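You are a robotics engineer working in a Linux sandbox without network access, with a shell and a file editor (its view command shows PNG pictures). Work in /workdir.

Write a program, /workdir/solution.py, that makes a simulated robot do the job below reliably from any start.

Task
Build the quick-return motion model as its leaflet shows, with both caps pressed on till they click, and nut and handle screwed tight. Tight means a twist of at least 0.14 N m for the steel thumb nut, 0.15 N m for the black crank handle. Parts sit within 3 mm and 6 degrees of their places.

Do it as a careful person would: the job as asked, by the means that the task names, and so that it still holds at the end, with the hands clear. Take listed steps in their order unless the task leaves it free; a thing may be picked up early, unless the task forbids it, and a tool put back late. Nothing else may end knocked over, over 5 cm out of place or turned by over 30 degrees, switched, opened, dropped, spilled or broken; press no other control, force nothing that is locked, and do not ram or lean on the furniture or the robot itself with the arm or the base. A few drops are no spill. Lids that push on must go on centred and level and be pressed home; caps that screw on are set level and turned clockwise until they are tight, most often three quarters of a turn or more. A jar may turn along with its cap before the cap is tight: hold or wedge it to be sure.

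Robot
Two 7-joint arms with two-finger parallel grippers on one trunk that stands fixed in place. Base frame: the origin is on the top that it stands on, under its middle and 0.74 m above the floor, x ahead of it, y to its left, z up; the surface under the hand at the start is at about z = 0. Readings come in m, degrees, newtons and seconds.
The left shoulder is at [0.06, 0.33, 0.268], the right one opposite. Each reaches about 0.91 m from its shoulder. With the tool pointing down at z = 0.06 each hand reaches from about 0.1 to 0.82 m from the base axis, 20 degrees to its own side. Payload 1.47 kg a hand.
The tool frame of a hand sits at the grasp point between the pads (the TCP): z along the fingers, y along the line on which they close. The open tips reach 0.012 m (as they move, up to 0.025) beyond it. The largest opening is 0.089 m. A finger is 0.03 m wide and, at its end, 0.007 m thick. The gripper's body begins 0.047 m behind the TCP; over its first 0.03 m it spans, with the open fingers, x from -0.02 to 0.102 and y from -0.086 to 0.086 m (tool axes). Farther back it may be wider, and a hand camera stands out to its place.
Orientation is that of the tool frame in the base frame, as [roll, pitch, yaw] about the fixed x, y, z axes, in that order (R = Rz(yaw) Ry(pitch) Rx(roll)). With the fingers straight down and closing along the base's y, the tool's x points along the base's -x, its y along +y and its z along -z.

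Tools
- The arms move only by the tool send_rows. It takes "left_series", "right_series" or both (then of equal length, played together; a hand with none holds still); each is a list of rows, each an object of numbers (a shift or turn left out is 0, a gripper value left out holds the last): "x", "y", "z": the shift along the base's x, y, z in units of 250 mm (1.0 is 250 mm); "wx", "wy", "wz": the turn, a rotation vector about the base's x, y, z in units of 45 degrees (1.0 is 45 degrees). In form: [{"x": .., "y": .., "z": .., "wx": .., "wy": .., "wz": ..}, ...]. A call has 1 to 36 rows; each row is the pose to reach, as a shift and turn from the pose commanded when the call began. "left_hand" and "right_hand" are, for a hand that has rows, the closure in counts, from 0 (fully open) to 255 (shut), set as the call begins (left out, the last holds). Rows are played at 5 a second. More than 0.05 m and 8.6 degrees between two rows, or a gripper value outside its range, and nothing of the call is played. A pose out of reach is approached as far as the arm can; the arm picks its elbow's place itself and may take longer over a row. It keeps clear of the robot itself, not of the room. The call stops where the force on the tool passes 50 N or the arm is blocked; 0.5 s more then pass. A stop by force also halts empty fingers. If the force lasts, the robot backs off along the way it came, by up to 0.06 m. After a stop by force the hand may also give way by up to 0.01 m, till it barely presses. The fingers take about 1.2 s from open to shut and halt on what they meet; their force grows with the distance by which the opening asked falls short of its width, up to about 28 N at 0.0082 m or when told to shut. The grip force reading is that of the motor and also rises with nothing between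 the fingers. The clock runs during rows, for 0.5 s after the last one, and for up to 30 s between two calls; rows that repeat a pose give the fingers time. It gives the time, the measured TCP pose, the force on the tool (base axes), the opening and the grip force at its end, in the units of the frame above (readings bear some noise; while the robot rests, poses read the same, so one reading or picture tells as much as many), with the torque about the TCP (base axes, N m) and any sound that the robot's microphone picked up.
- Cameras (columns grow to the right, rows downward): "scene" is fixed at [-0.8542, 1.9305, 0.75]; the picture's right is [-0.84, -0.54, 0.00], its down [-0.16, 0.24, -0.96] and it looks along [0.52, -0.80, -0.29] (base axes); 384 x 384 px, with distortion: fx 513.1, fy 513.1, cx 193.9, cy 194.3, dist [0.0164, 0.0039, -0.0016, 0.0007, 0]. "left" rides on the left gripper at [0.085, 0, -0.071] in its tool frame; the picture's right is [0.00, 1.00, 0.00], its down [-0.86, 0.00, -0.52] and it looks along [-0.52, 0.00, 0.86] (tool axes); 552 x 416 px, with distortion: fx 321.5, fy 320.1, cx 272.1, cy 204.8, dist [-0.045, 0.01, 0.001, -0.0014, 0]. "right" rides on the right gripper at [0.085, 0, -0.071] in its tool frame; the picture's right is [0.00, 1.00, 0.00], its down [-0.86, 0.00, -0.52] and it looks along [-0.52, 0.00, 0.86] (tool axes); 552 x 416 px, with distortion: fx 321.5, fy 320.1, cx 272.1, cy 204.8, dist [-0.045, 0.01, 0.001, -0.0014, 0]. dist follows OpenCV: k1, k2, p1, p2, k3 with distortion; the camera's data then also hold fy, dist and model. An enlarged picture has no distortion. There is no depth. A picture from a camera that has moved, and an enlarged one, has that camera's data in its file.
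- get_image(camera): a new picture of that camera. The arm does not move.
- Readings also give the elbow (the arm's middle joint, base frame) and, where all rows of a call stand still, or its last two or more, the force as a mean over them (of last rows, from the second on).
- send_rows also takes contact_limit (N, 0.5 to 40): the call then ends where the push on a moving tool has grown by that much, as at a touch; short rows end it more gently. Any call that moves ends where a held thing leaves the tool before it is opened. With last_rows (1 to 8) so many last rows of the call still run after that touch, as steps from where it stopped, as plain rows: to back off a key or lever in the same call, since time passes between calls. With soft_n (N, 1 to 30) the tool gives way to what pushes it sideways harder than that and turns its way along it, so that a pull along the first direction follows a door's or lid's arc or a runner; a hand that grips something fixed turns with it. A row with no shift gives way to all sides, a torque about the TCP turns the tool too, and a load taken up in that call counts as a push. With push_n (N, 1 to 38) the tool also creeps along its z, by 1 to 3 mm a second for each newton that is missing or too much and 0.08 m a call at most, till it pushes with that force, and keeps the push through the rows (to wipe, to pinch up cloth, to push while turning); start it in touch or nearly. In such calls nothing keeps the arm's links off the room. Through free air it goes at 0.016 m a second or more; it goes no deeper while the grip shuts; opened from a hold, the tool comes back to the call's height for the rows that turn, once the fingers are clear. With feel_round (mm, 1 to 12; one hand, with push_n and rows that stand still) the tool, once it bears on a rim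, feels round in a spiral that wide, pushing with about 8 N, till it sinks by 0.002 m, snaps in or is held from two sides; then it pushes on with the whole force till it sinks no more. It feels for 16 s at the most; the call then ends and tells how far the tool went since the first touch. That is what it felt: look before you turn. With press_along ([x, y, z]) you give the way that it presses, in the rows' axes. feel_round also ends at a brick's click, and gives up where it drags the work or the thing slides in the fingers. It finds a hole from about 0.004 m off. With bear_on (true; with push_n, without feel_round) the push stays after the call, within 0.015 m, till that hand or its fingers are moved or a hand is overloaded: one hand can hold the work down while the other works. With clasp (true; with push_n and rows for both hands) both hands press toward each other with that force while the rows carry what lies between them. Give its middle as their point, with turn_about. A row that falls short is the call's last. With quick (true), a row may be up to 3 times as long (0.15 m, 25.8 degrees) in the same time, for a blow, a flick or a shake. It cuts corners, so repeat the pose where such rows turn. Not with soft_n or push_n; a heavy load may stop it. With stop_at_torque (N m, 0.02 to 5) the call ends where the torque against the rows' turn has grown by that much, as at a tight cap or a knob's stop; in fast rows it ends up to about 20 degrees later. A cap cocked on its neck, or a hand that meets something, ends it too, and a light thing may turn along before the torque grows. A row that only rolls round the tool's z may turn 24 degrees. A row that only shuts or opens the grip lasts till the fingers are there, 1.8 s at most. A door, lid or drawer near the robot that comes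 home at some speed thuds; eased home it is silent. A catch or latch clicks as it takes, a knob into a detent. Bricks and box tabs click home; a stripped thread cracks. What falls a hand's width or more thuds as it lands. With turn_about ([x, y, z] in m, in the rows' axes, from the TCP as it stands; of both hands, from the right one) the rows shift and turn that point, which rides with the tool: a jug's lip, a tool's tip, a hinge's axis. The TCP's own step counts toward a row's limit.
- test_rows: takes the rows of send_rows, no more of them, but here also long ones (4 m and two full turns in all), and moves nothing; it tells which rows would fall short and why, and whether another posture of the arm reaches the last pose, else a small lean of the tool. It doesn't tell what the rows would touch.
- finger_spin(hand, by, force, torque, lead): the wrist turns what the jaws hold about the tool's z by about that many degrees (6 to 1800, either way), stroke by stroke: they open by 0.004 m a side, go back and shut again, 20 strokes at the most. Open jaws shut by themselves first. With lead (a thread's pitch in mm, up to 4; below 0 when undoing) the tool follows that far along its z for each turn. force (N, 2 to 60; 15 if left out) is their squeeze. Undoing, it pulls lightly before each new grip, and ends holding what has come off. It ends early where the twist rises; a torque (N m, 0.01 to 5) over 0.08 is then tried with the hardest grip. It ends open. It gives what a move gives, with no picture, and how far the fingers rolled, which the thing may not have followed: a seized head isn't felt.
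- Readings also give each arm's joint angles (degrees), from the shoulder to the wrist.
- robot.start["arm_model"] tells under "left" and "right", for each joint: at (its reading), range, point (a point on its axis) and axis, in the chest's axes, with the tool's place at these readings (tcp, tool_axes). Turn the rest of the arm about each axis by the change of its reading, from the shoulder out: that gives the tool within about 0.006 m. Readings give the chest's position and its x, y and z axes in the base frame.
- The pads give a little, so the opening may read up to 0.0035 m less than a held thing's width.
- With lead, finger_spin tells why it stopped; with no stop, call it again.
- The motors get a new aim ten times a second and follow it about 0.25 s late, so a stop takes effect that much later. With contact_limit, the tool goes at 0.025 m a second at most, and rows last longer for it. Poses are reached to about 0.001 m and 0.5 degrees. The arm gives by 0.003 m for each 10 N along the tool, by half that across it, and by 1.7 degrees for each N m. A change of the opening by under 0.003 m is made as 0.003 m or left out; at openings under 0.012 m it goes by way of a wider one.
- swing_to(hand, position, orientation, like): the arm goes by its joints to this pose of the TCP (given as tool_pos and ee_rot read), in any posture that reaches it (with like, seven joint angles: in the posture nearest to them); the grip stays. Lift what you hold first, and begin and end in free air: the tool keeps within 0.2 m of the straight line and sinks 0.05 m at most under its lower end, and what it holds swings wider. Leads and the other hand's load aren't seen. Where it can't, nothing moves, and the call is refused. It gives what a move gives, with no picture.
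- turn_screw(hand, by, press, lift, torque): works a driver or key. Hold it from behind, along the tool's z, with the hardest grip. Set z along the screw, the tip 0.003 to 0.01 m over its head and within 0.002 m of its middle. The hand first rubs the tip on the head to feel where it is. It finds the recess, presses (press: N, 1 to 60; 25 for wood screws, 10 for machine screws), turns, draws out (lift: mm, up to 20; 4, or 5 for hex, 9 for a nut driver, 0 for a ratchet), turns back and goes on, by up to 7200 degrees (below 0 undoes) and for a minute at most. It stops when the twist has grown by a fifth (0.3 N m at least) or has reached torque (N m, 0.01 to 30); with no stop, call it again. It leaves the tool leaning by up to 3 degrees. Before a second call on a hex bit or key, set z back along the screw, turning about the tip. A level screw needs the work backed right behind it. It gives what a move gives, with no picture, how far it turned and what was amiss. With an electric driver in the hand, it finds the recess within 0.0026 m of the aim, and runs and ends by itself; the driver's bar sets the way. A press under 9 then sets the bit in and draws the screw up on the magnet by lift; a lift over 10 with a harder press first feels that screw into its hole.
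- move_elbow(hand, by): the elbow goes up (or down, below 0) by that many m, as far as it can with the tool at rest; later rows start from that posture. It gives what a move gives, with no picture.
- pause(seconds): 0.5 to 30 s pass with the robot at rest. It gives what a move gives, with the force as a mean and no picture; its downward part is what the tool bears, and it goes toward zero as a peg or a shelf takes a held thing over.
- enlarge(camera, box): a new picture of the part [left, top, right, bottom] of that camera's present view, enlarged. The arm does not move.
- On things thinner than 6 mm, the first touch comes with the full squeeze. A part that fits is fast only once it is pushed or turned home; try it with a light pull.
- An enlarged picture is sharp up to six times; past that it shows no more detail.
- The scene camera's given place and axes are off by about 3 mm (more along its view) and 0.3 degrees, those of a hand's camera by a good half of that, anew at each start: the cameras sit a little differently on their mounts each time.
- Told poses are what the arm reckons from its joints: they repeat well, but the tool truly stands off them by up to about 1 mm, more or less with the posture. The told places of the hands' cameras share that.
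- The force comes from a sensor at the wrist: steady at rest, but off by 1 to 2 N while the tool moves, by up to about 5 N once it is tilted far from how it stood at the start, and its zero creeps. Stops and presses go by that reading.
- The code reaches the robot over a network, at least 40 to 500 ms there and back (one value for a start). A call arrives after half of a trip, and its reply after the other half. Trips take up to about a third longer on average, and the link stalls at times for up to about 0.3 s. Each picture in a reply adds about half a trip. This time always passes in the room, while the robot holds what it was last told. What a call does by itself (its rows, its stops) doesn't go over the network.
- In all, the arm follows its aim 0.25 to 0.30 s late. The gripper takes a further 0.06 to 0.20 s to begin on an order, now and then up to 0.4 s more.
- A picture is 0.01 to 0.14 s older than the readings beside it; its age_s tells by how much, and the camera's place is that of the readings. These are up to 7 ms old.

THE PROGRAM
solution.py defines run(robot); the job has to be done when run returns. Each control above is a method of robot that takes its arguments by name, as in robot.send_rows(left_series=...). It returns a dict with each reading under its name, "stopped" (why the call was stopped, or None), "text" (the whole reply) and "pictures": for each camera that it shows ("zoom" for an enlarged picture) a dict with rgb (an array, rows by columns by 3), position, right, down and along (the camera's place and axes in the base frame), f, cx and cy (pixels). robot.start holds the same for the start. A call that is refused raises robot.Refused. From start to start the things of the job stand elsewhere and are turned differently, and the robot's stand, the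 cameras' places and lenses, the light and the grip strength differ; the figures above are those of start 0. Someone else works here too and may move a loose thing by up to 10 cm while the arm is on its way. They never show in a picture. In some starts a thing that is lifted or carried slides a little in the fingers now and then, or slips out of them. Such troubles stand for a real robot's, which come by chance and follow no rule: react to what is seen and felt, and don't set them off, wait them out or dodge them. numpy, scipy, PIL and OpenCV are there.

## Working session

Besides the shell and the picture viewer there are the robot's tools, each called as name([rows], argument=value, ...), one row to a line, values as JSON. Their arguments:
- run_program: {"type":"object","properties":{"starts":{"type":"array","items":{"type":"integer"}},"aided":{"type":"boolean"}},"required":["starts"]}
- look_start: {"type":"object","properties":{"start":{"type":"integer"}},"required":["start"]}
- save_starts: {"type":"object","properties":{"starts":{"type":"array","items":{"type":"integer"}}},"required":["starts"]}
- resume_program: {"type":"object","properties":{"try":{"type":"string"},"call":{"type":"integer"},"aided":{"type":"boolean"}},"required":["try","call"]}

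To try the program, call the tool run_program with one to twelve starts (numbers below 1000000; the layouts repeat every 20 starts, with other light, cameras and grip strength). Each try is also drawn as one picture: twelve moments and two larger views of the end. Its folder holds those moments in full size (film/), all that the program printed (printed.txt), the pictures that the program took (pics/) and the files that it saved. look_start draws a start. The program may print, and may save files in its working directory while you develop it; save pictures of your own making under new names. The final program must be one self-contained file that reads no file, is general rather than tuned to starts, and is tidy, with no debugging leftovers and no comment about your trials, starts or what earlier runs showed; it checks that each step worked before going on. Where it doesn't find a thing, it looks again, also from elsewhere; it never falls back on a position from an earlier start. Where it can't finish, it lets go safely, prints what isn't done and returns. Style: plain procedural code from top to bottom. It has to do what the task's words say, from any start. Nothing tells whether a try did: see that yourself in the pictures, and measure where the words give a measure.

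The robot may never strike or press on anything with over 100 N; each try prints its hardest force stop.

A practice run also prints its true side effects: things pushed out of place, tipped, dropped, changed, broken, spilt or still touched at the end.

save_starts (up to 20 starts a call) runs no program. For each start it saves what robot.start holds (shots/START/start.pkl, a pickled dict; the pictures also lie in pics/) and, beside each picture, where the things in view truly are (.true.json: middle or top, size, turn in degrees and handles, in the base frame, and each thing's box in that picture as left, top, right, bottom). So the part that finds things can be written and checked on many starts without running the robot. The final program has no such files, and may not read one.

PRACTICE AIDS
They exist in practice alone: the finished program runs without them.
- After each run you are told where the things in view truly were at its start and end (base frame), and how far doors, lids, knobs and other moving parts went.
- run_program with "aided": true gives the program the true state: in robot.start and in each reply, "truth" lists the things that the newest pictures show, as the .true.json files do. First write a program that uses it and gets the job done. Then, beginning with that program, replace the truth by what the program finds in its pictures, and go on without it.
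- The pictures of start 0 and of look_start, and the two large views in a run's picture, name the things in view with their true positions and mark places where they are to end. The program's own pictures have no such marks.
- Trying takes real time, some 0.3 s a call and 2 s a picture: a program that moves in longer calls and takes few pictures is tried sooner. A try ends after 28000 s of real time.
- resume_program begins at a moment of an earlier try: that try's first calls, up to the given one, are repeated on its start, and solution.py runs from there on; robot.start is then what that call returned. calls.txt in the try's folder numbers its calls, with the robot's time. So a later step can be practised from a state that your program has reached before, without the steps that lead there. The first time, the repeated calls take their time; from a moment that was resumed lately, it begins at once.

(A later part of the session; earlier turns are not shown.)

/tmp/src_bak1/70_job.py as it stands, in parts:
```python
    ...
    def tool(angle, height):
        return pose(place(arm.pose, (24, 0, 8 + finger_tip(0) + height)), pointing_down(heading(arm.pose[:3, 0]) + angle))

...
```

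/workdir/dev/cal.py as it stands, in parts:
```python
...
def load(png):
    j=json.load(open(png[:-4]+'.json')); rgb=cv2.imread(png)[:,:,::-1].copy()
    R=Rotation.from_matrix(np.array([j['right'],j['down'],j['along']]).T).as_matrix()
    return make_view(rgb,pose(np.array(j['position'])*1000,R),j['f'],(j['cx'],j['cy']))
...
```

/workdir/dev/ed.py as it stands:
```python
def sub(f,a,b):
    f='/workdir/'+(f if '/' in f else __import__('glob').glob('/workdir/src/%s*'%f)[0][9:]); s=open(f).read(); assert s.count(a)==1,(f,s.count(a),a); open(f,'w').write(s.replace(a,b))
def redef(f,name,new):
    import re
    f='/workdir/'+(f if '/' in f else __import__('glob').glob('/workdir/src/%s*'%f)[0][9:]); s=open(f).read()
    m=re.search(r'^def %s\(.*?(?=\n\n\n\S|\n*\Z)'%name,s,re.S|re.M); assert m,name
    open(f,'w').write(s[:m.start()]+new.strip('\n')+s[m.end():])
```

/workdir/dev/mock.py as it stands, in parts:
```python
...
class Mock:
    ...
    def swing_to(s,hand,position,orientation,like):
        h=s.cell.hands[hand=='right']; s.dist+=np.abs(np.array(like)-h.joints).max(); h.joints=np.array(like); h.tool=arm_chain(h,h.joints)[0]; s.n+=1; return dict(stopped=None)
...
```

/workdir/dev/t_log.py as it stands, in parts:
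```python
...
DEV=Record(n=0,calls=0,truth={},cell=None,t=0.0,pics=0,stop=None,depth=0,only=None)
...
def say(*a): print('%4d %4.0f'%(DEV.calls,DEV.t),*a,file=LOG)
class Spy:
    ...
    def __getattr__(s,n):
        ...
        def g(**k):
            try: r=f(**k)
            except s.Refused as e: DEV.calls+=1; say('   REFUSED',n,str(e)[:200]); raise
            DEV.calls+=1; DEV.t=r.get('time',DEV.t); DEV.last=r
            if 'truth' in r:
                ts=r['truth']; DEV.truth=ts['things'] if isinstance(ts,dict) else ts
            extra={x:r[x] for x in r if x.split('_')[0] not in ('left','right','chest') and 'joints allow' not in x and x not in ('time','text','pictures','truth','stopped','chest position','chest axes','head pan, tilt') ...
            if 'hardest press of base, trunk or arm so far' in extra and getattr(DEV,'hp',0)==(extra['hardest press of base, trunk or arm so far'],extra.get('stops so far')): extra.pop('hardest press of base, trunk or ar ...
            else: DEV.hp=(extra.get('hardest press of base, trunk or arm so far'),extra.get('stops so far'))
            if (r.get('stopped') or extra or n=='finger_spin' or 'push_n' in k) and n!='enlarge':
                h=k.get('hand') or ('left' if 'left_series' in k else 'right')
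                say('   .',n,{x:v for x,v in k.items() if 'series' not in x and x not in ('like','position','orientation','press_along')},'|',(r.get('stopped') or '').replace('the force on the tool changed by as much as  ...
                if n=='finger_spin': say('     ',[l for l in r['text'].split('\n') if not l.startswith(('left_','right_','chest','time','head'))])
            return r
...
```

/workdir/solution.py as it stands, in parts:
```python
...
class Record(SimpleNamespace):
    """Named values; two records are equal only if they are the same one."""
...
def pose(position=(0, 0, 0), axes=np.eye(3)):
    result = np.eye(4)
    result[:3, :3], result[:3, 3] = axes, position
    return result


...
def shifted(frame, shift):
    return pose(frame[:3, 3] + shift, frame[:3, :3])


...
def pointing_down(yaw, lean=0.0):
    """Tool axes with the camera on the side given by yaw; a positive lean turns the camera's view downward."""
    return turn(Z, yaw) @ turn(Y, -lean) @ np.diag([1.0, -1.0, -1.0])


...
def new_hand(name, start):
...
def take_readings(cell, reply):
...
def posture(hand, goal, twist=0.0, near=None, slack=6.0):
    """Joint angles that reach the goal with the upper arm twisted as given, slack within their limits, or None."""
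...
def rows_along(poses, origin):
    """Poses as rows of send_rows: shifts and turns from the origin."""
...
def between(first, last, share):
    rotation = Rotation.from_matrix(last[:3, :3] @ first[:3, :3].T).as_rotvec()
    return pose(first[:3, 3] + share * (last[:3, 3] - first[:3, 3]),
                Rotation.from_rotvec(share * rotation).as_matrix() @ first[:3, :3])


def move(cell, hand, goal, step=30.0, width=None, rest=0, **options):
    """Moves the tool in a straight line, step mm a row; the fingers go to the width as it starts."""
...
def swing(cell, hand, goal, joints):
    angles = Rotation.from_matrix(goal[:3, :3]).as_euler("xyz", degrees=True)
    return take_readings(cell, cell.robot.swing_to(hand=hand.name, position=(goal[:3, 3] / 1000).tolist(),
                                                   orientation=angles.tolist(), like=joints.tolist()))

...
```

```bash
cd /workdir; sed -n 58,70p runs/029_start0/log.txt | cut -c1-250; sed -n 104,120p runs/029_start0/log.txt | cut -c1-250; sed -n '190,197p;310,325p' runs/029_start0/calls.txt | cut -c1-330
```

```text
 184  288   slide_on True short 4 height -0.8 goal z 67.0 err [-1.  -0.2 -3. ] tilt 0/2
 191  295   true_pose e0.68 d [-0.   0.1 -0.2] [-0.1 -0.8 -1.1] err [-0.   1.  -0.3] tilt 1/0 arm [0]
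 191  295  seated True e0.33 d [-0.1  0.1 -0. ] truth vs seat err [-0.   0.8 -0. ] tilt 0/0
 191  295 STEP guide rail 0
 192  295    REFUSED swing_to it found no way there; nothing moved
 194  299    REFUSED swing_to it found no way there; nothing moved
 194  299   TRAVEL FAILED right [ 370.3 -150.2  260. ] -> [ 284.3 -183.8  128.4] lean 21 yaw -2
 200  305  inspect guide rail True [ 330.3 -185.6   14.6] s0.63 err [-0.7  0.4 -0.4] tilt 0/0 cpu 3.3
 200  305  plan right cost 1.18 open +18 pitch 0 lean 0 yaw -22 at [0.  0.  2.5] cpu 0.4
 205  314   adjust True res [0.18, -0.03, 0.31] 0.20
 207  319   advance left 0.3 F [ 0.  -0.5  0.2] off [0.35, 0.2]
 208  320  grip True w 12.0/12.0
 212  324   load e0.69 d [0.02, -0.06, -0.06] [-0.1 -0.1  0. ] err [ 0.4 -0.3 -0.1] tilt 0/1 cpu 0.3
 307  439 STEP ram 0
 311  445  inspect ram True [ 216.2 -174.4   28.8] s0.59 err [ 0.2 -0.4 -1.2] tilt 0/0 cpu 1.8
 311  445  plan right cost 0.88 open +18 pitch 0 lean 0 yaw -5 at [ 0.   0.  13.5] cpu 0.2
 312  445    REFUSED swing_to it found no way there; nothing moved
 314  448    REFUSED swing_to it found no way there; nothing moved
 314  448   TRAVEL FAILED right [ 211.6 -155.4  215.6] -> [ 216.2 -174.4   90.6] lean 0 yaw -5
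 314  448  grip False w 88.5/26.0
 318  453  inspect ram True [ 216.1 -174.    30.2] s0.56 err [0.1 0.  0.2] tilt 0/0 cpu 1.8
 318  453  plan right cost 1.01 open +18 pitch 0 lean 0 yaw 85 at [ 0.   0.  13.5] cpu 0.3
 319  453    REFUSED swing_to it found no way there; nothing moved
 321  457    REFUSED swing_to it found no way there; nothing moved
 321  457   TRAVEL FAILED right [ 235.9 -179.4  216.5] -> [ 216.2 -174.    90.6] lean 0 yaw 85
 321  457  grip False w 88.5/44.0
 325  462  inspect ram True [ 216.2 -173.8   29.8] s0.59 err [ 0.2  0.2 -0.2] tilt 0/0 cpu 1.9
 325  462  plan left cost 1.08 open +18 pitch 0 lean 0 yaw -95 at [ 0.   0.  13.5] cpu 0.4
 330  472   adjust True res [0.17, 0.84, -0.08] 0.33
 332  476   advance left 0.6 F [-0.5  0.3  0. ] off [0.0, 0.31]
190 295.4 s swing_to
191 295.5 s enlarge
192 298.6 s swing_to
193 301.9 s swing_to
194 302.1 s enlarge
195 302.3 s enlarge
196 305.0 s swing_to
197 305.1 s enlarge
310 448.5 s swing_to
311 450.6 s swing_to
312 450.8 s enlarge
313 453.2 s swing_to
314 453.4 s enlarge
315 456.9 s swing_to
316 459.6 s swing_to
317 459.8 s enlarge
318 462.2 s swing_to
319 462.4 s enlarge
320 466.6 s swing_to
321 469.1 s swing_to
322 469.3 s enlarge
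323 470.9 s send_rows
324 471.8 s swing_to
325 474.5 s send_rows
```

```bash
cd /workdir; sed -n 160,175p runs/029_start2/log.txt | cut -c1-250; sed -n 218,228p runs/029_start2/log.txt | cut -c1-250; sed -n 250,268p runs/029_start2/log.txt | cut -c1-250; cat dev/lib.py | head -40
```

```text
 450  627  inspect push cap True [331.7 469.2   7.1] s0.57 err [-0.3 -0.8 -0.9] tilt 88/90 cpu 0.9
 450  627  plan left cost 4.45 open +18 pitch 90 lean 3 yaw 93 at [-0.  -4.5 15. ] cpu 0.9
 454  634   adjust True res [0.21, -0.44, 0.44] 0.34
 456  638   advance left -0.3 F [-0.1  0.4  0. ] off [-0.08, -0.25]
 457  640  grip True w 15.6/16.0
 460  644   load e0.63 d [0.18, 0.03, -0.4] [-0.  -0.1 -0. ] err [-0.3 -0.4 -0.4] tilt 88/90 cpu 0.2
 463  653   advance left 0.2 F [0.6 0.4 0.4] off [-0.41, 0.02]
 467  660  put_down True [ 314.1 -223.8   60.2] lean 65
 468  660    REFUSED swing_to it found no way there; nothing moved
 469  660    REFUSED swing_to it found no way there; nothing moved
 470  660    REFUSED swing_to it found no way there; nothing moved
 471  660    REFUSED swing_to it found no way there; nothing moved
 477  670  inspect push cap True [ 364.2 -225.6   15.1] s0.76 err [0.2 0.4 0.1] tilt 0/0 cpu 1.3
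 477  670  plan right cost 0.62 open +18 pitch 0 lean 0 yaw 15 at [0.  0.  1.5] cpu 0.2
 481  676   adjust True res [0.35, -0.11, -0.06] 0.39
 483  680   advance left 0.0 F [ 0.5 -0.3 -0.6] off [-0.36, 0.13]
 555  877   true_pose e0.70 d [-0.9  0.5 -0.9] [ 0.4 -0.1  0. ] err [ 0.6  0.9 -0.9] tilt 0/0 arm [1]
 555  877  seated True e0.23 d [-1.3  0.3 -0. ] truth vs seat err [ 1.6  0.4 -0.1] tilt 0/0
 555  877 STEP thumb nut 0
 559  883  inspect thumb nut True [226.2 355.7  13.7] s0.60 err [ 0.2 -0.3 -1.3] tilt 0/0 cpu 1.3
 559  883  plan right cost 0.96 open +18 pitch 0 lean 0 yaw 75 at [0. 0. 2.] cpu 0.3
 561  888    REFUSED swing_to it found no way there; nothing moved
 563  891    REFUSED swing_to it found no way there; nothing moved
 563  891   TRAVEL FAILED right [226.3 355.6 122.6] -> [226.2 355.7  79.7] lean 0 yaw 75
 563  891  grip False w 88.8/21.4
 568  900  inspect thumb nut True [226.  355.4  13.9] s0.59 err [ 0.  -0.6 -1.1] tilt 0/0 cpu 1.8
 568  900  plan right cost 1.01 open +18 pitch 0 lean 0 yaw 90 at [0. 0. 2.] cpu 0.3
 603 1117  plan right cost 5.50 open +18 pitch 30 lean 30 yaw -60 at [-9.  -0.  10.1] cpu 13.4
 607 1136   adjust True res [-0.01, 0.43, -0.24] 0.39
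 609 1140   advance left -0.3 F [ 0.2  0.1 -1.4] off [-0.29, 0.39]
 610 1142  grip True w 12.8/13.0
 613 1146   load e0.69 d [0.14, -0.01, 0.34] [ 0.  -0.2  0.2] err [ 0.4 -0.5  0.2] tilt 0/0 cpu 0.3
 617 1151   seat True board e0.60 d[ 0.  -0.6  0. ] cpu 0.1
 618 1151    REFUSED swing_to it found no way there; nothing moved
 620 1153    REFUSED swing_to it found no way there; nothing moved
 621 1153    REFUSED swing_to it found no way there; nothing moved
 623 1154    REFUSED swing_to it found no way there; nothing moved
 624 1154    REFUSED swing_to it found no way there; nothing moved
 626 1156    REFUSED swing_to it found no way there; nothing moved
 626 1156   TRAVEL FAILED right [125.4  37.7 143. ] -> [125.3  37.6  72.4] lean 30 yaw 93
 627 1156    REFUSED swing_to it found no way there; nothing moved
 631 1166   advance left 0.6 F [-0.2  1.3  0.5] off [0.16, 0.24]
 635 1172  put_down True [345.5 282.5  86.7] lean 30
 641 1179  inspect double arrow True [340.3 326.4  13.7] s0.77 err [ 0.3  0.4 -0.3] tilt 0/0 cpu 0.9
 641 1179  plan left cost 1.02 open +18 pitch 0 lean 0 yaw -83 at [0.  0.  1.5] cpu 19.4
 646 1206   adjust True res [0.6, -0.3, 0.47] 0.20
import glob,pickle,json,sys,time
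for f in sorted(glob.glob('/workdir/src/*.py')): exec(compile(open(f).read(),f,'exec'))
def start_of(s): return pickle.load(open(f'/workdir/shots/{s}/start.pkl','rb'))
def truth_of(s):
    seen={}
    for c in ['scene','left','right']:
        for t in json.load(open(f'/workdir/shots/{s%20}/pics/000_{c}.true.json'))['things']: seen[(t['name'],tuple(t['centre']))]=t
    return list(seen.values())
np.set_printoptions(precision=2,suppress=True,linewidth=200)
def draw(view,items,k=1,others=(),im=None):
    if im is None: im=cv2.resize(np.clip(view.rgb[:,:,::-1],0,255).astype(np.uint8),None,fx=k,fy=k,interpolation=cv2.INTER_CUBIC)
    for model,T in items:
        idx,out=edges_in_view(model,T,view,others,most=3000)
        px=(project(view,place(T,model.edge[idx]))[0]+0.5)*k-0.5
        for p,o in zip(px,out): cv2.circle(im,(int(round(p[0]*16)),int(round(p[1]*16))),12,(0,0,255) if o else (0,255,0),-1,cv2.LINE_AA,4)
    return im
def sheet(ims,cols=2,out='/workdir/v/a.png',k=1):
    H=max(i.shape[0] for i in ims); W=max(i.shape[1] for i in ims)
    ims=[cv2.copyMakeBorder(i,0,H-i.shape[0],0,W-i.shape[1],0) for i in ims]
    while len(ims)%cols: ims=ims+[np.zeros_like(ims[0])]
    im=np.vstack([np.hstack(ims[i:i+cols]) for i in range(0,len(ims),cols)])
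    cv2.imwrite(out,cv2.resize(im,None,fx=k,fy=k,interpolation=cv2.INTER_AREA))
def bundle(make,p,obs,free,reaches,K,sig=0.1,quiet=False):
    """obs: [views,T,T0]; K 6x6 prior stiffness"""
    p0=dict(p)
    for reach in reaches:
        m=make(p); D=[]; key=lambda m: np.c_[m.edge,4*m.face_a,4*m.face_b]
        for k in free:
            q=dict(p); q[k]+=0.05; m2=make(q); d,i=cKDTree(key(m2)).query(key(m))
            dd=m2.edge[i]-m.edge; dd-=m2.tangent[i]*(dd*m2.tangent[i]).sum(1,keepdims=True); dd/=0.05
            dd[np.linalg.norm(dd,axis=1)>2.2]=0; D.append(dd)
        D=np.array(D).reshape(len(free),len(m.edge),3); n=len(free); N=n+6*len(obs); H=np.zeros((N,N)); g=np.zeros(N); blocks=[]
        for j,(vs,T,T0) in enumerate(obs):
            c=place(T,m.centre); s=n+6*j; cols=np.r_[:n,s:s+6]
            for v in vs:
                idx,out=edges_in_view(m,T,v,most=3000)
                if len(idx)<5: continue
                r=match_edges(m,T,v,idx,reach)
                blocks.append((cols,np.c_[np.einsum('kmi,mi->mk',D[:,idx]@T[:3,:3].T,r.direction),r.direction,np.cross(r.points-c,r.direction)],r.miss,r.clear*np.minimum(r.length,1)))
            H[s:s+6,s:s+6]+=K; g[s:s+6]+=K@np.r_[place(T0,m.centre)-c,Rotation.from_matrix(T0[:3,:3]@T[:3,:3].T).as_rotvec()]
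```

```bash
cd /workdir; python3 - <<'E'
exec(open('/workdir/dev/ed.py').read())
sub('dev/t_log.py',"except s.Refused as e: DEV.calls+=1; say(","except s.Refused as e: say(")
E
cat > dev/x_ref.py <<'E'

def run(robot):
    cell = Record(robot=robot, heard="", hands=[new_hand(n, robot.start) for n in ("left", "right")])
    take_readings(cell, robot.start)
    np.set_printoptions(precision=1, suppress=True)
    left, hand = cell.hands
    park = pose((350, 560, 320), pointing_down(40))
    swing(cell, left, park, posture(left, park))
    home, homej = hand.tool, hand.joints
    def short(r): return [l for l in r['text'].split('\n') if not l.startswith(('left_','right_','chest','time','head'))]
    for at, yaw, lean, top in (((216, -174, 95), -5, 0, 215), ((284, -184, 128), -2, 21, 230), ((268, -254, 81), -1, 0, 215), ((125.3, 37.6, 72.4), 93, 30, 143), ((226, 356, 80), 75, 0, 123)):
        goal = pose(at, pointing_down(yaw, lean)); up = pose((*at[:2], top), goal[:3, :3])
        try:
            swing(cell, hand, up, posture(hand, up))
        except robot.Refused as e:
            print(at, 'up refused', e); continue
        print(at, 'at top', hand.joints, 'goal joints', posture(hand, goal, near=hand.joints))
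        r = robot.test_rows(right_series=rows_along([between(up, shifted(goal, -30 * Z), i / 12) for i in range(1, 13)], hand.tool)); print('  test', short(r))
        for twist in (0, 20, -20, 35, -35, None):
            j = posture(hand, goal, twist or 0)
            if j is None: print('  twist', twist, 'none'); continue
            try:
                angles = Rotation.from_matrix(goal[:3, :3]).as_euler("xyz", degrees=True)
                k = {} if twist is None else dict(like=j.tolist())
                r = take_readings(cell, robot.swing_to(hand='right', position=(goal[:3, 3] / 1000).tolist(), orientation=angles.tolist(), **k))
                print('  twist', twist, 'ok', j, '->', hand.joints, r['stopped'])
                swing(cell, hand, up, posture(hand, up))
            except robot.Refused as e:
                print('  twist', twist, j, 'refused', e)
        r = move(cell, hand, goal, 15); print('  move', hand.tool[:3, 3], hand.joints, short(r))
        r = move(cell, hand, up, 15)
        try: swing(cell, hand, home, homej)
        except robot.Refused as e: print('home refused')
E
cat src/10* src/20* src/40* dev/x_ref.py > solution.py; python3 -m py_compile solution.py
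```

```text
(no output)
```

run_program(starts=[2], aided=true)

```text
start 2: the program ran to its end; ended at 114 s after 54 calls; force stops 0; side effects: none; picture: runs/031_start2/film.png
truly, at the start (base frame, m): motion board middle [0.263, -0.013, 0.028], turned -178.0 degrees; blue crank wheel middle [0.264, 0.263, 0.027], turned -90.0 degrees; orange timing pin middle [0.296, 0.418, 0.026], turned 128.0 degrees; yellow slotted arm middle [0.363, 0.408, 0.02], turned 86.0 degrees; brass slide block middle [0.273, 0.182, 0.005], turned -178.0 degrees; guide rail middle [0.256, -0.27, 0.015], turned -97.0 degrees; guide rail middle [0.397, -0.187, 0.015], turned 61.0 degrees; green ram middle [0.373, -0.398, 0.03], turned 44.0 degrees; black link middle [0.256, -0.382, 0.021], turned 5.0 degrees; curved red arrow middle [0.417, -0.279, 0.014], turned 33.0 degrees; double red arrow middle [0.475, -0.396, 0.014], turned -150.0 degrees; white push cap middle [0.332, 0.47, 0.008], turned 2.0 degrees; white push cap middle [0.478, 0.198, 0.015], turned -150.0 degrees; steel thumb nut middle [0.226, 0.356, 0.015], turned -150.0 degrees; black crank handle middle [0.476, 0.406, 0.019], turned -73.0 degrees; parts board middle [0.356, 0.325, 0.014], turned -90.0 degrees
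truly, at the end (base frame, m): motion board middle [0.263, -0.013, 0.028], turned -178.0 degrees; blue crank wheel middle [0.264, 0.263, 0.027], turned -90.0 degrees; orange timing pin middle [0.296, 0.418, 0.026], turned 128.0 degrees; yellow slotted arm middle [0.363, 0.408, 0.02], turned 86.0 degrees; brass slide block middle [0.273, 0.182, 0.005], turned -178.0 degrees; guide rail middle [0.256, -0.27, 0.015], turned -97.0 degrees; guide rail middle [0.397, -0.187, 0.015], turned 61.0 degrees; green ram middle [0.373, -0.398, 0.03], turned 44.0 degrees; black link middle [0.256, -0.382, 0.021], turned 5.0 degrees; curved red arrow middle [0.417, -0.279, 0.014], turned 33.0 degrees; double red arrow middle [0.475, -0.396, 0.014], turned -150.0 degrees; white push cap middle [0.332, 0.47, 0.008], turned 2.0 degrees; white push cap middle [0.478, 0.198, 0.015], turned -150.0 degrees; steel thumb nut middle [0.226, 0.356, 0.015], turned -150.0 degrees; black crank handle middle [0.476, 0.406, 0.019], turned -73.0 degrees; parts board middle [0.334, -0.297, 0.009], turned -85.0 degrees
 -> [ 68.1 -53.  -31.3 174.4 -54.1  52.2  81.2] None
  twist None none
  move [ 284.4 -184.2  127.5] [ 38.9 -48.3   2.5 177.8 -20.7  36.9  58.1] ["right joints allow a turn about the tool's z of: [130.0, -270.0]"]
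(268, -254, 81) at top [ 20.  -53.8   0.  160.1   0.   73.5  21. ] goal joints None
  test ['every row is in reach']
  twist 0 none
  twist 20 none
  twist -20 none
  twist 35 none
  twist -35 none
  twist None none
  move [ 267.8 -254.5   80.9] [ 19.7 -38.4   0.4 176.3   0.4  42.4  20.6] ["right joints allow a turn about the tool's z of: [180.0, -240.0]"]
(125.3, 37.6, 72.4) at top [ 83.  -24.2   0.3 167.4  34.4   8.9 -42.5] goal joints [  89.3   -3.5    0.3  154.3  112.9    1.9 -115.8]
  test ['every row is in reach']
  twist 0 ok [  89.6   -3.5    0.   154.2  113.1    1.8 -116.1] -> [  85.2   -3.6    4.3  154.5  111.9    2.3 -114.8] None
  twist 20 ok [  69.7   -3.9   20.   154.8  111.3    3.  -113.6] -> [  71.    -3.8   18.8  154.7  111.7    2.8 -114.1] None
  twist -20 ok [ 109.4   -3.6  -20.   153.7  114.7    0.8 -118.3] -> [  97.6   -3.4   -7.9  154.   113.7    1.3 -116.8] None
  twist 35 ok [  54.8   -4.6   35.   155.2  110.1    4.2 -111.7] -> [  54.3   -4.6   35.7  155.1  110.     4.  -111.4] None
  twist -35 ok [ 94.8  -0.6 -35.  164.9 -57.7 -18.6  26.7] -> [ 96.   -0.7 -35.6 165.5 -54.9 -18.6  24.1] None
  twist None ok [  89.6   -3.5    0.   154.2  113.1    1.8 -116.1] -> [  18.2  -14.    71.7  157.4  105.    13.8 -101.9] None
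  move [125.9  38.   72.2] [156.7 -17.5 -71.5 167.5  41.8 -16.3 -55.2] ["right joints allow a turn about the tool's z of: [270.0, -230.0]"]
(226, 356, 80) at top [76.5 59.  -0.1 44.3  0.  76.5  1.5] goal joints [76.4 60.5 -0.1 48.8  0.1 70.7  1.4]
  test ['every row is in reach']
  twist 0 ok [76.4 60.5  0.  48.7 -0.  70.8  1.4] -> [76.3 60.4  0.1 49.  -0.2 70.5  1.5] None
  twist 20 ok [ 67.6  62.   20.   48.2 -18.5  72.2   8.1] -> [ 67.8  62.   19.8  48.3 -18.5  72.1   8.3] None
  twist -20 [ 85.2  62.  -20.   48.2  18.5  72.1  -5.3] refused it found no way there; nothing moved
  twist 35 ok [ 61.8  65.   35.   47.3 -32.6  74.9  12.7] -> [ 62.2  64.5  33.8  47.8 -31.4  74.5  12.5] None
  twist -35 [ 91.   65.  -35.   47.4  32.6  74.9  -9.9] refused it found no way there; nothing moved
  twist None ok [76.4 60.5  0.  48.7 -0.  70.8  1.4] -> [75.8 60.7  1.3 48.4 -1.3 71.1  1.8] None
  move [226.1 356.   80.5] [75.6 60.7  1.7 48.3 -1.6 71.1  1.9] ["right joints allow a turn about the tool's z of: [40.0, -80.0]"]
```

```bash
cd /workdir; head -22 runs/031_start2/printed.txt | cut -c1-300; python3 - <<'E'
import pickle
for s in (0,2): 
    st=pickle.load(open(f'/workdir/shots/{s}/start.pkl','rb')); print(st['arm_model']['right']['range'], st['arm_model']['left']['range'])
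E
```

```text
(216, -174, 95) at top [ 43.  -54.2   1.6 160.2   1.5  73.9  48.7] goal joints None
  test ['every row is in reach']
  twist 0 none
  twist 20 none
  twist -20 none
  twist 35 ok [ 17.8 -47.7  35.  174.   32.2  52.7  27.2] -> [ 18.1 -47.3  34.4 174.   31.8  52.5  27.4] None
  twist -35 ok [ 72.2 -47.7 -35.  174.  -32.2  52.7  72.8] -> [ 71.  -47.  -33.5 174.1 -30.9  52.   72. ] None
  twist None none
  move [ 215.8 -174.5   94.8] [ 42.9 -42.2   2.9 175.5   2.6  46.8  48.2] ["right joints allow a turn about the tool's z of: [150.0, -270.0]"]
(284, -184, 128) at top [ 43.6 -58.4   0.8 164.7 -16.6  60.   52.7] goal joints None
  test ['every row is in reach']
  twist 0 none
  twist 20 none
  twist -20 none
  twist 35 none
  twist -35 ok [ 71.4 -55.  -35.  174.3 -57.3  54.7  82.9] -> [ 68.1 -53.  -31.3 174.4 -54.1  52.2  81.2] None
  twist None none
  move [ 284.4 -184.2  127.5] [ 38.9 -48.3   2.5 177.8 -20.7  36.9  58.1] ["right joints allow a turn about the tool's z of: [130.0, -270.0]"]
(268, -254, 81) at top [ 20.  -53.8   0.  160.1   0.   73.5  21. ] goal joints None
  test ['every row is in reach']
  twist 0 none
  twist 20 none
[[-175.0, 175.0], [-116.0, 118.0], [-175.0, 175.0], [-3.0, 181.0], [-175.0, 175.0], [-95.0, 178.0], [-175.0, 175.0]] [[-175.0, 175.0], [-116.0, 118.0], [-175.0, 175.0], [-3.0, 181.0], [-175.0, 175.0], [-95.0, 178.0], [-175.0, 175.0]]
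[[-175.0, 175.0], [-116.0, 118.0], [-175.0, 175.0], [-3.0, 181.0], [-175.0, 175.0], [-95.0, 178.0], [-175.0, 175.0]] [[-175.0, 175.0], [-116.0, 118.0], [-175.0, 175.0], [-3.0, 181.0], [-175.0, 175.0], [-95.0, 178.0], [-175.0, 175.0]]
```

```bash
cd /workdir; cp -r src /tmp/src_bak3; for r in 028_start5 029_start0 029_start2; do echo $r; grep -h "STEP\|  seat \|screw_on\|slide_on" runs/$r/log.txt | sed 's/cpu.*//; s/d\[[^]]*\]//g; s/err.*//' | awk '{$1="";$2=""; printf "%s%s", ($3=="STEP"?"\n":" |"), $0}' | cut -c1-230; echo; done; cat dev/ed.py; grep -n "def same_pose" -A14 src/*.py; grep -n "def peg" -A4 src/*.py; grep -n "Record(kind" src/*.py
```

```text
028_start5

  STEP crank wheel 0 |  seat True board e0.38 |  slide_on True short 0 height -0.9 goal z 54.8
  STEP timing pin 0 |  seat True board e0.50 wheel e0.66 |  slide_on True short 2 height -1.5 goal z 51.3
  STEP slotted arm 0 |  seat True board e0.59 wheel e0.57 |  slide_on True short 0 height 0.5 goal z 63.4
  STEP slide block 0 |  seat True board e0.69 wheel e0.64 d arm e0.61 |  slide_on True short 5 height -0.9 goal z 66.1
  STEP guide rail 0 |  seat True board e0.63 |  slide_on True short 0 height 0.1 goal z 43.2
  STEP guide rail 1 |  seat True board e0.63 |  slide_on True short 0 height 0.2 goal z 43.7
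  STEP ram 0 |  seat True board e0.66 d arm e0.53 |  slide_on True short 1 height -1.3 goal z 55.7
  STEP link 0 |  seat True board e0.56 |  seat True board e0.69 d arm e0.63 ram e0.42 |  slide_on True short 0 height -1.2 goal z 67.0
  STEP push cap 0 |  seat True board e0.55 ram e0.46 link e0.51 |  slide_on True short 0 height 0.6 goal z 79.3
  STEP push cap 1 |  seat True board e0.63 |  seat True board e0.00 d arm e0.62 link e0.54 |  slide_on True short 0 height 0.9 goal z 78.0
  STEP crank handle 0 |  seat True board e0.68 wheel e0.61 |  slide_on True short 0 height 3.8 goal z 72.3 |  screw_on True sank 0.2
  STEP thumb nut 0 |  seat True board e0.57 |  slide_on True short 0 height 5.8 goal z 72.8 |  screw_on True sank 6.0
  STEP double arrow 0 |  seat True board e0.58 |  slide_on True short 0 height 1.4 goal z 45.1
  STEP curved arrow 0 |  seat True board e0.47 |  slide_on False short 0 height 7.5 goal z 44.8 |  seat True board e0.52 |  slide_on True short 0 height 0.1 goal z 44.4

029_start0

  STEP crank wheel 0 |  seat True board e0.60 |  slide_on True short 0 height -0.1 goal z 52.5
  STEP timing pin 0 |  seat True board e0.62 wheel e0.69 |  slide_on True short 0 height -0.5 goal z 56.8
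  STEP slotted arm 0 |  seat True board e0.61 wheel e0.61 |  slide_on True short 0 height 0.1 goal z 65.2
  STEP slide block 0 |  seat True board e0.63 wheel e0.65 d arm e0.66 |  slide_on True short 4 height -0.8 goal z 67.0
  STEP guide rail 0 |  seat True board e0.59 |  slide_on True short 0 height -1.0 goal z 44.4
  STEP guide rail 1 |  seat True board e0.61 |  slide_on True short 0 height -0.1 goal z 43.7
  STEP ram 0 |  seat True board e0.61 d arm e0.64 |  slide_on True short 0 height -1.6 goal z 56.1 |  seat True board e0.70 d arm e0.64 |  slide_on True short 0 height -1.3 goal z 57.3
  STEP link 0 |  seat True board e0.64 |  seat True board e0.69 d arm e0.72 ram e0.55 |  slide_on True short 0 height -0.5 goal z 65.7
  STEP push cap 0 |  seat True board e0.63 ram e0.62 link e0.59 |  slide_on True short 0 height 0.8 goal z 79.3
  STEP push cap 1 |  seat True board e0.60 |  seat True board e0.75 d arm e0.74 link e0.70 |  slide_on True short 0 height 2.2 goal z 76.6
  STEP crank handle 0 |  seat True board e0.59 wheel e0.61 |  slide_on True short 0 height 3.7 goal z 73.8 |  screw_on True sank 2.3
  STEP thumb nut 0 |  seat True board e0.61 |  slide_on True short 0 height 6.0 goal z 73.1 |  screw_on True sank 5.8
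  STEP double arrow 0 |  seat True board e0.63 |  slide_on True short 0 height 0.6 goal z 43.3
  STEP curved arrow 0 |  seat True board e0.49 |  slide_on True short 1 height -1.1 goal z 45.0

029_start2

  STEP crank wheel 0 |  seat True board e0.59 |  slide_on True short 0 height -0.1 goal z 52.2
  STEP timing pin 0 |  seat True board e0.64 wheel e0.73 |  slide_on True short 2 height -1.8 goal z 51.9
  STEP slotted arm 0 |  seat True board e0.67 wheel e0.70 |  slide_on True short 0 height 0.1 goal z 62.4
  STEP slide block 0 |  seat True board e0.64 wheel e0.66 d arm e0.74 |  seat True board e0.64 wheel e0.62 d arm e0.61 |  slide_on True short 5 height -1.9 goal z 67.8
  STEP guide rail 0 |  seat True board e0.60 |  slide_on True short 0 height 0.4 goal z 43.6
  STEP guide rail 1 |  seat True board e0.65 |  slide_on True short 0 height -0.1 goal z 46.7
  STEP ram 0 |  seat True board e0.70 d arm e0.55 |  slide_on True short 2 height -1.0 goal z 54.3
  STEP link 0 |  seat True board e0.64 |  seat True board e0.64 d arm e0.61 ram e0.67 |  slide_on True short 0 height 0.4 goal z 65.8
  STEP push cap 0 |  seat True board e0.69 ram e0.71 link e0.73 |  slide_on True short 0 height 0.3 goal z 79.4
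  STEP push cap 1 |  seat True board e0.65 |  seat True board e0.77 d arm e0.69 link e0.76 |  slide_on True short 0 height 0.6 goal z 78.9
  STEP crank handle 0 |  seat True board e0.54 wheel e0.70 |  slide_on True short 0 height 2.5 goal z 75.2 |  screw_on True sank 2.3
  STEP thumb nut 0 |  seat True board e0.63 |  slide_on True short 0 height 5.8 goal z 72.0 |  screw_on True sank 7.3
  STEP double arrow 0 |  seat True board e0.60

def sub(f,a,b):
    f='/workdir/'+(f if '/' in f else __import__('glob').glob('/workdir/src/%s*'%f)[0][9:]); s=open(f).read(); assert s.count(a)==1,(f,s.count(a),a); open(f,'w').write(s.replace(a,b))
def redef(f,name,new):
    import re
    f='/workdir/'+(f if '/' in f else __import__('glob').glob('/workdir/src/%s*'%f)[0][9:]); s=open(f).read()
    m=re.search(r'^def %s\(.*?(?=\n\n\n\S|\n*\Z)'%name,s,re.S|re.M); assert m,name
    open(f,'w').write(s[:m.start()]+new.strip('\n')+s[m.end():])
src/35_search.py:214:def same_pose(kind, a, b, distance, angle):
src/35_search.py-215-    if np.linalg.norm(place(a, kind.model.centre) - place(b, kind.model.centre)) > distance:
src/35_search.py-216-        return False
src/35_search.py-217-    return min(turn_size((a @ alike)[:3, :3] @ b[:3, :3].T) for alike in kind.alike) < angle
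src/35_search.py-218-
src/35_search.py-219-
src/35_search.py-220-def floor_under(things, points):
src/35_search.py-221-    """The height of the table or of the board under each point."""
src/35_search.py-222-    heights = np.zeros(len(points))
src/35_search.py-223-    for thing in things:
src/35_search.py-224-        if thing.kind.slab is not None:
src/35_search.py-225-            over = (np.abs(place(inverse(thing.pose), points)[:, :2]) < thing.kind.slab[1, :2] - 1).all(1)
src/35_search.py-226-            heights[over] = thing.kind.slab[1, 2]
src/35_search.py-227-    return heights
src/35_search.py-228-
src/10_geom.py:126:def peg(radius, bottom, top, at=(0, 0), bevel=1.0):
src/10_geom.py-127-    return solid(None, [(radius, bottom), (radius, top - bevel), (radius - bevel, top)], "steel", at, (1, 1))
src/10_geom.py-128-
src/10_geom.py-129-
src/10_geom.py-130-def bore(radius, bottom, top, at=(0, 0), bevel=0.3):
src/35_search.py:261:        found.append(Record(kind=kind, pose=guess, fit=fit, placed=False))
src/35_search.py:305:    return max(([Record(kind=kind, pose=tray.pose @ alike @ pose((*at, TRAY_TOP)), placed=False) for kind, at in fittings]
src/55_stock.py:13:                  board=Record(kind=BOARD, pose=None, placed=False),
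src/55_stock.py:14:                  things=[Record(kind=kind, pose=None, placed=False) for kind in PARTS])
```

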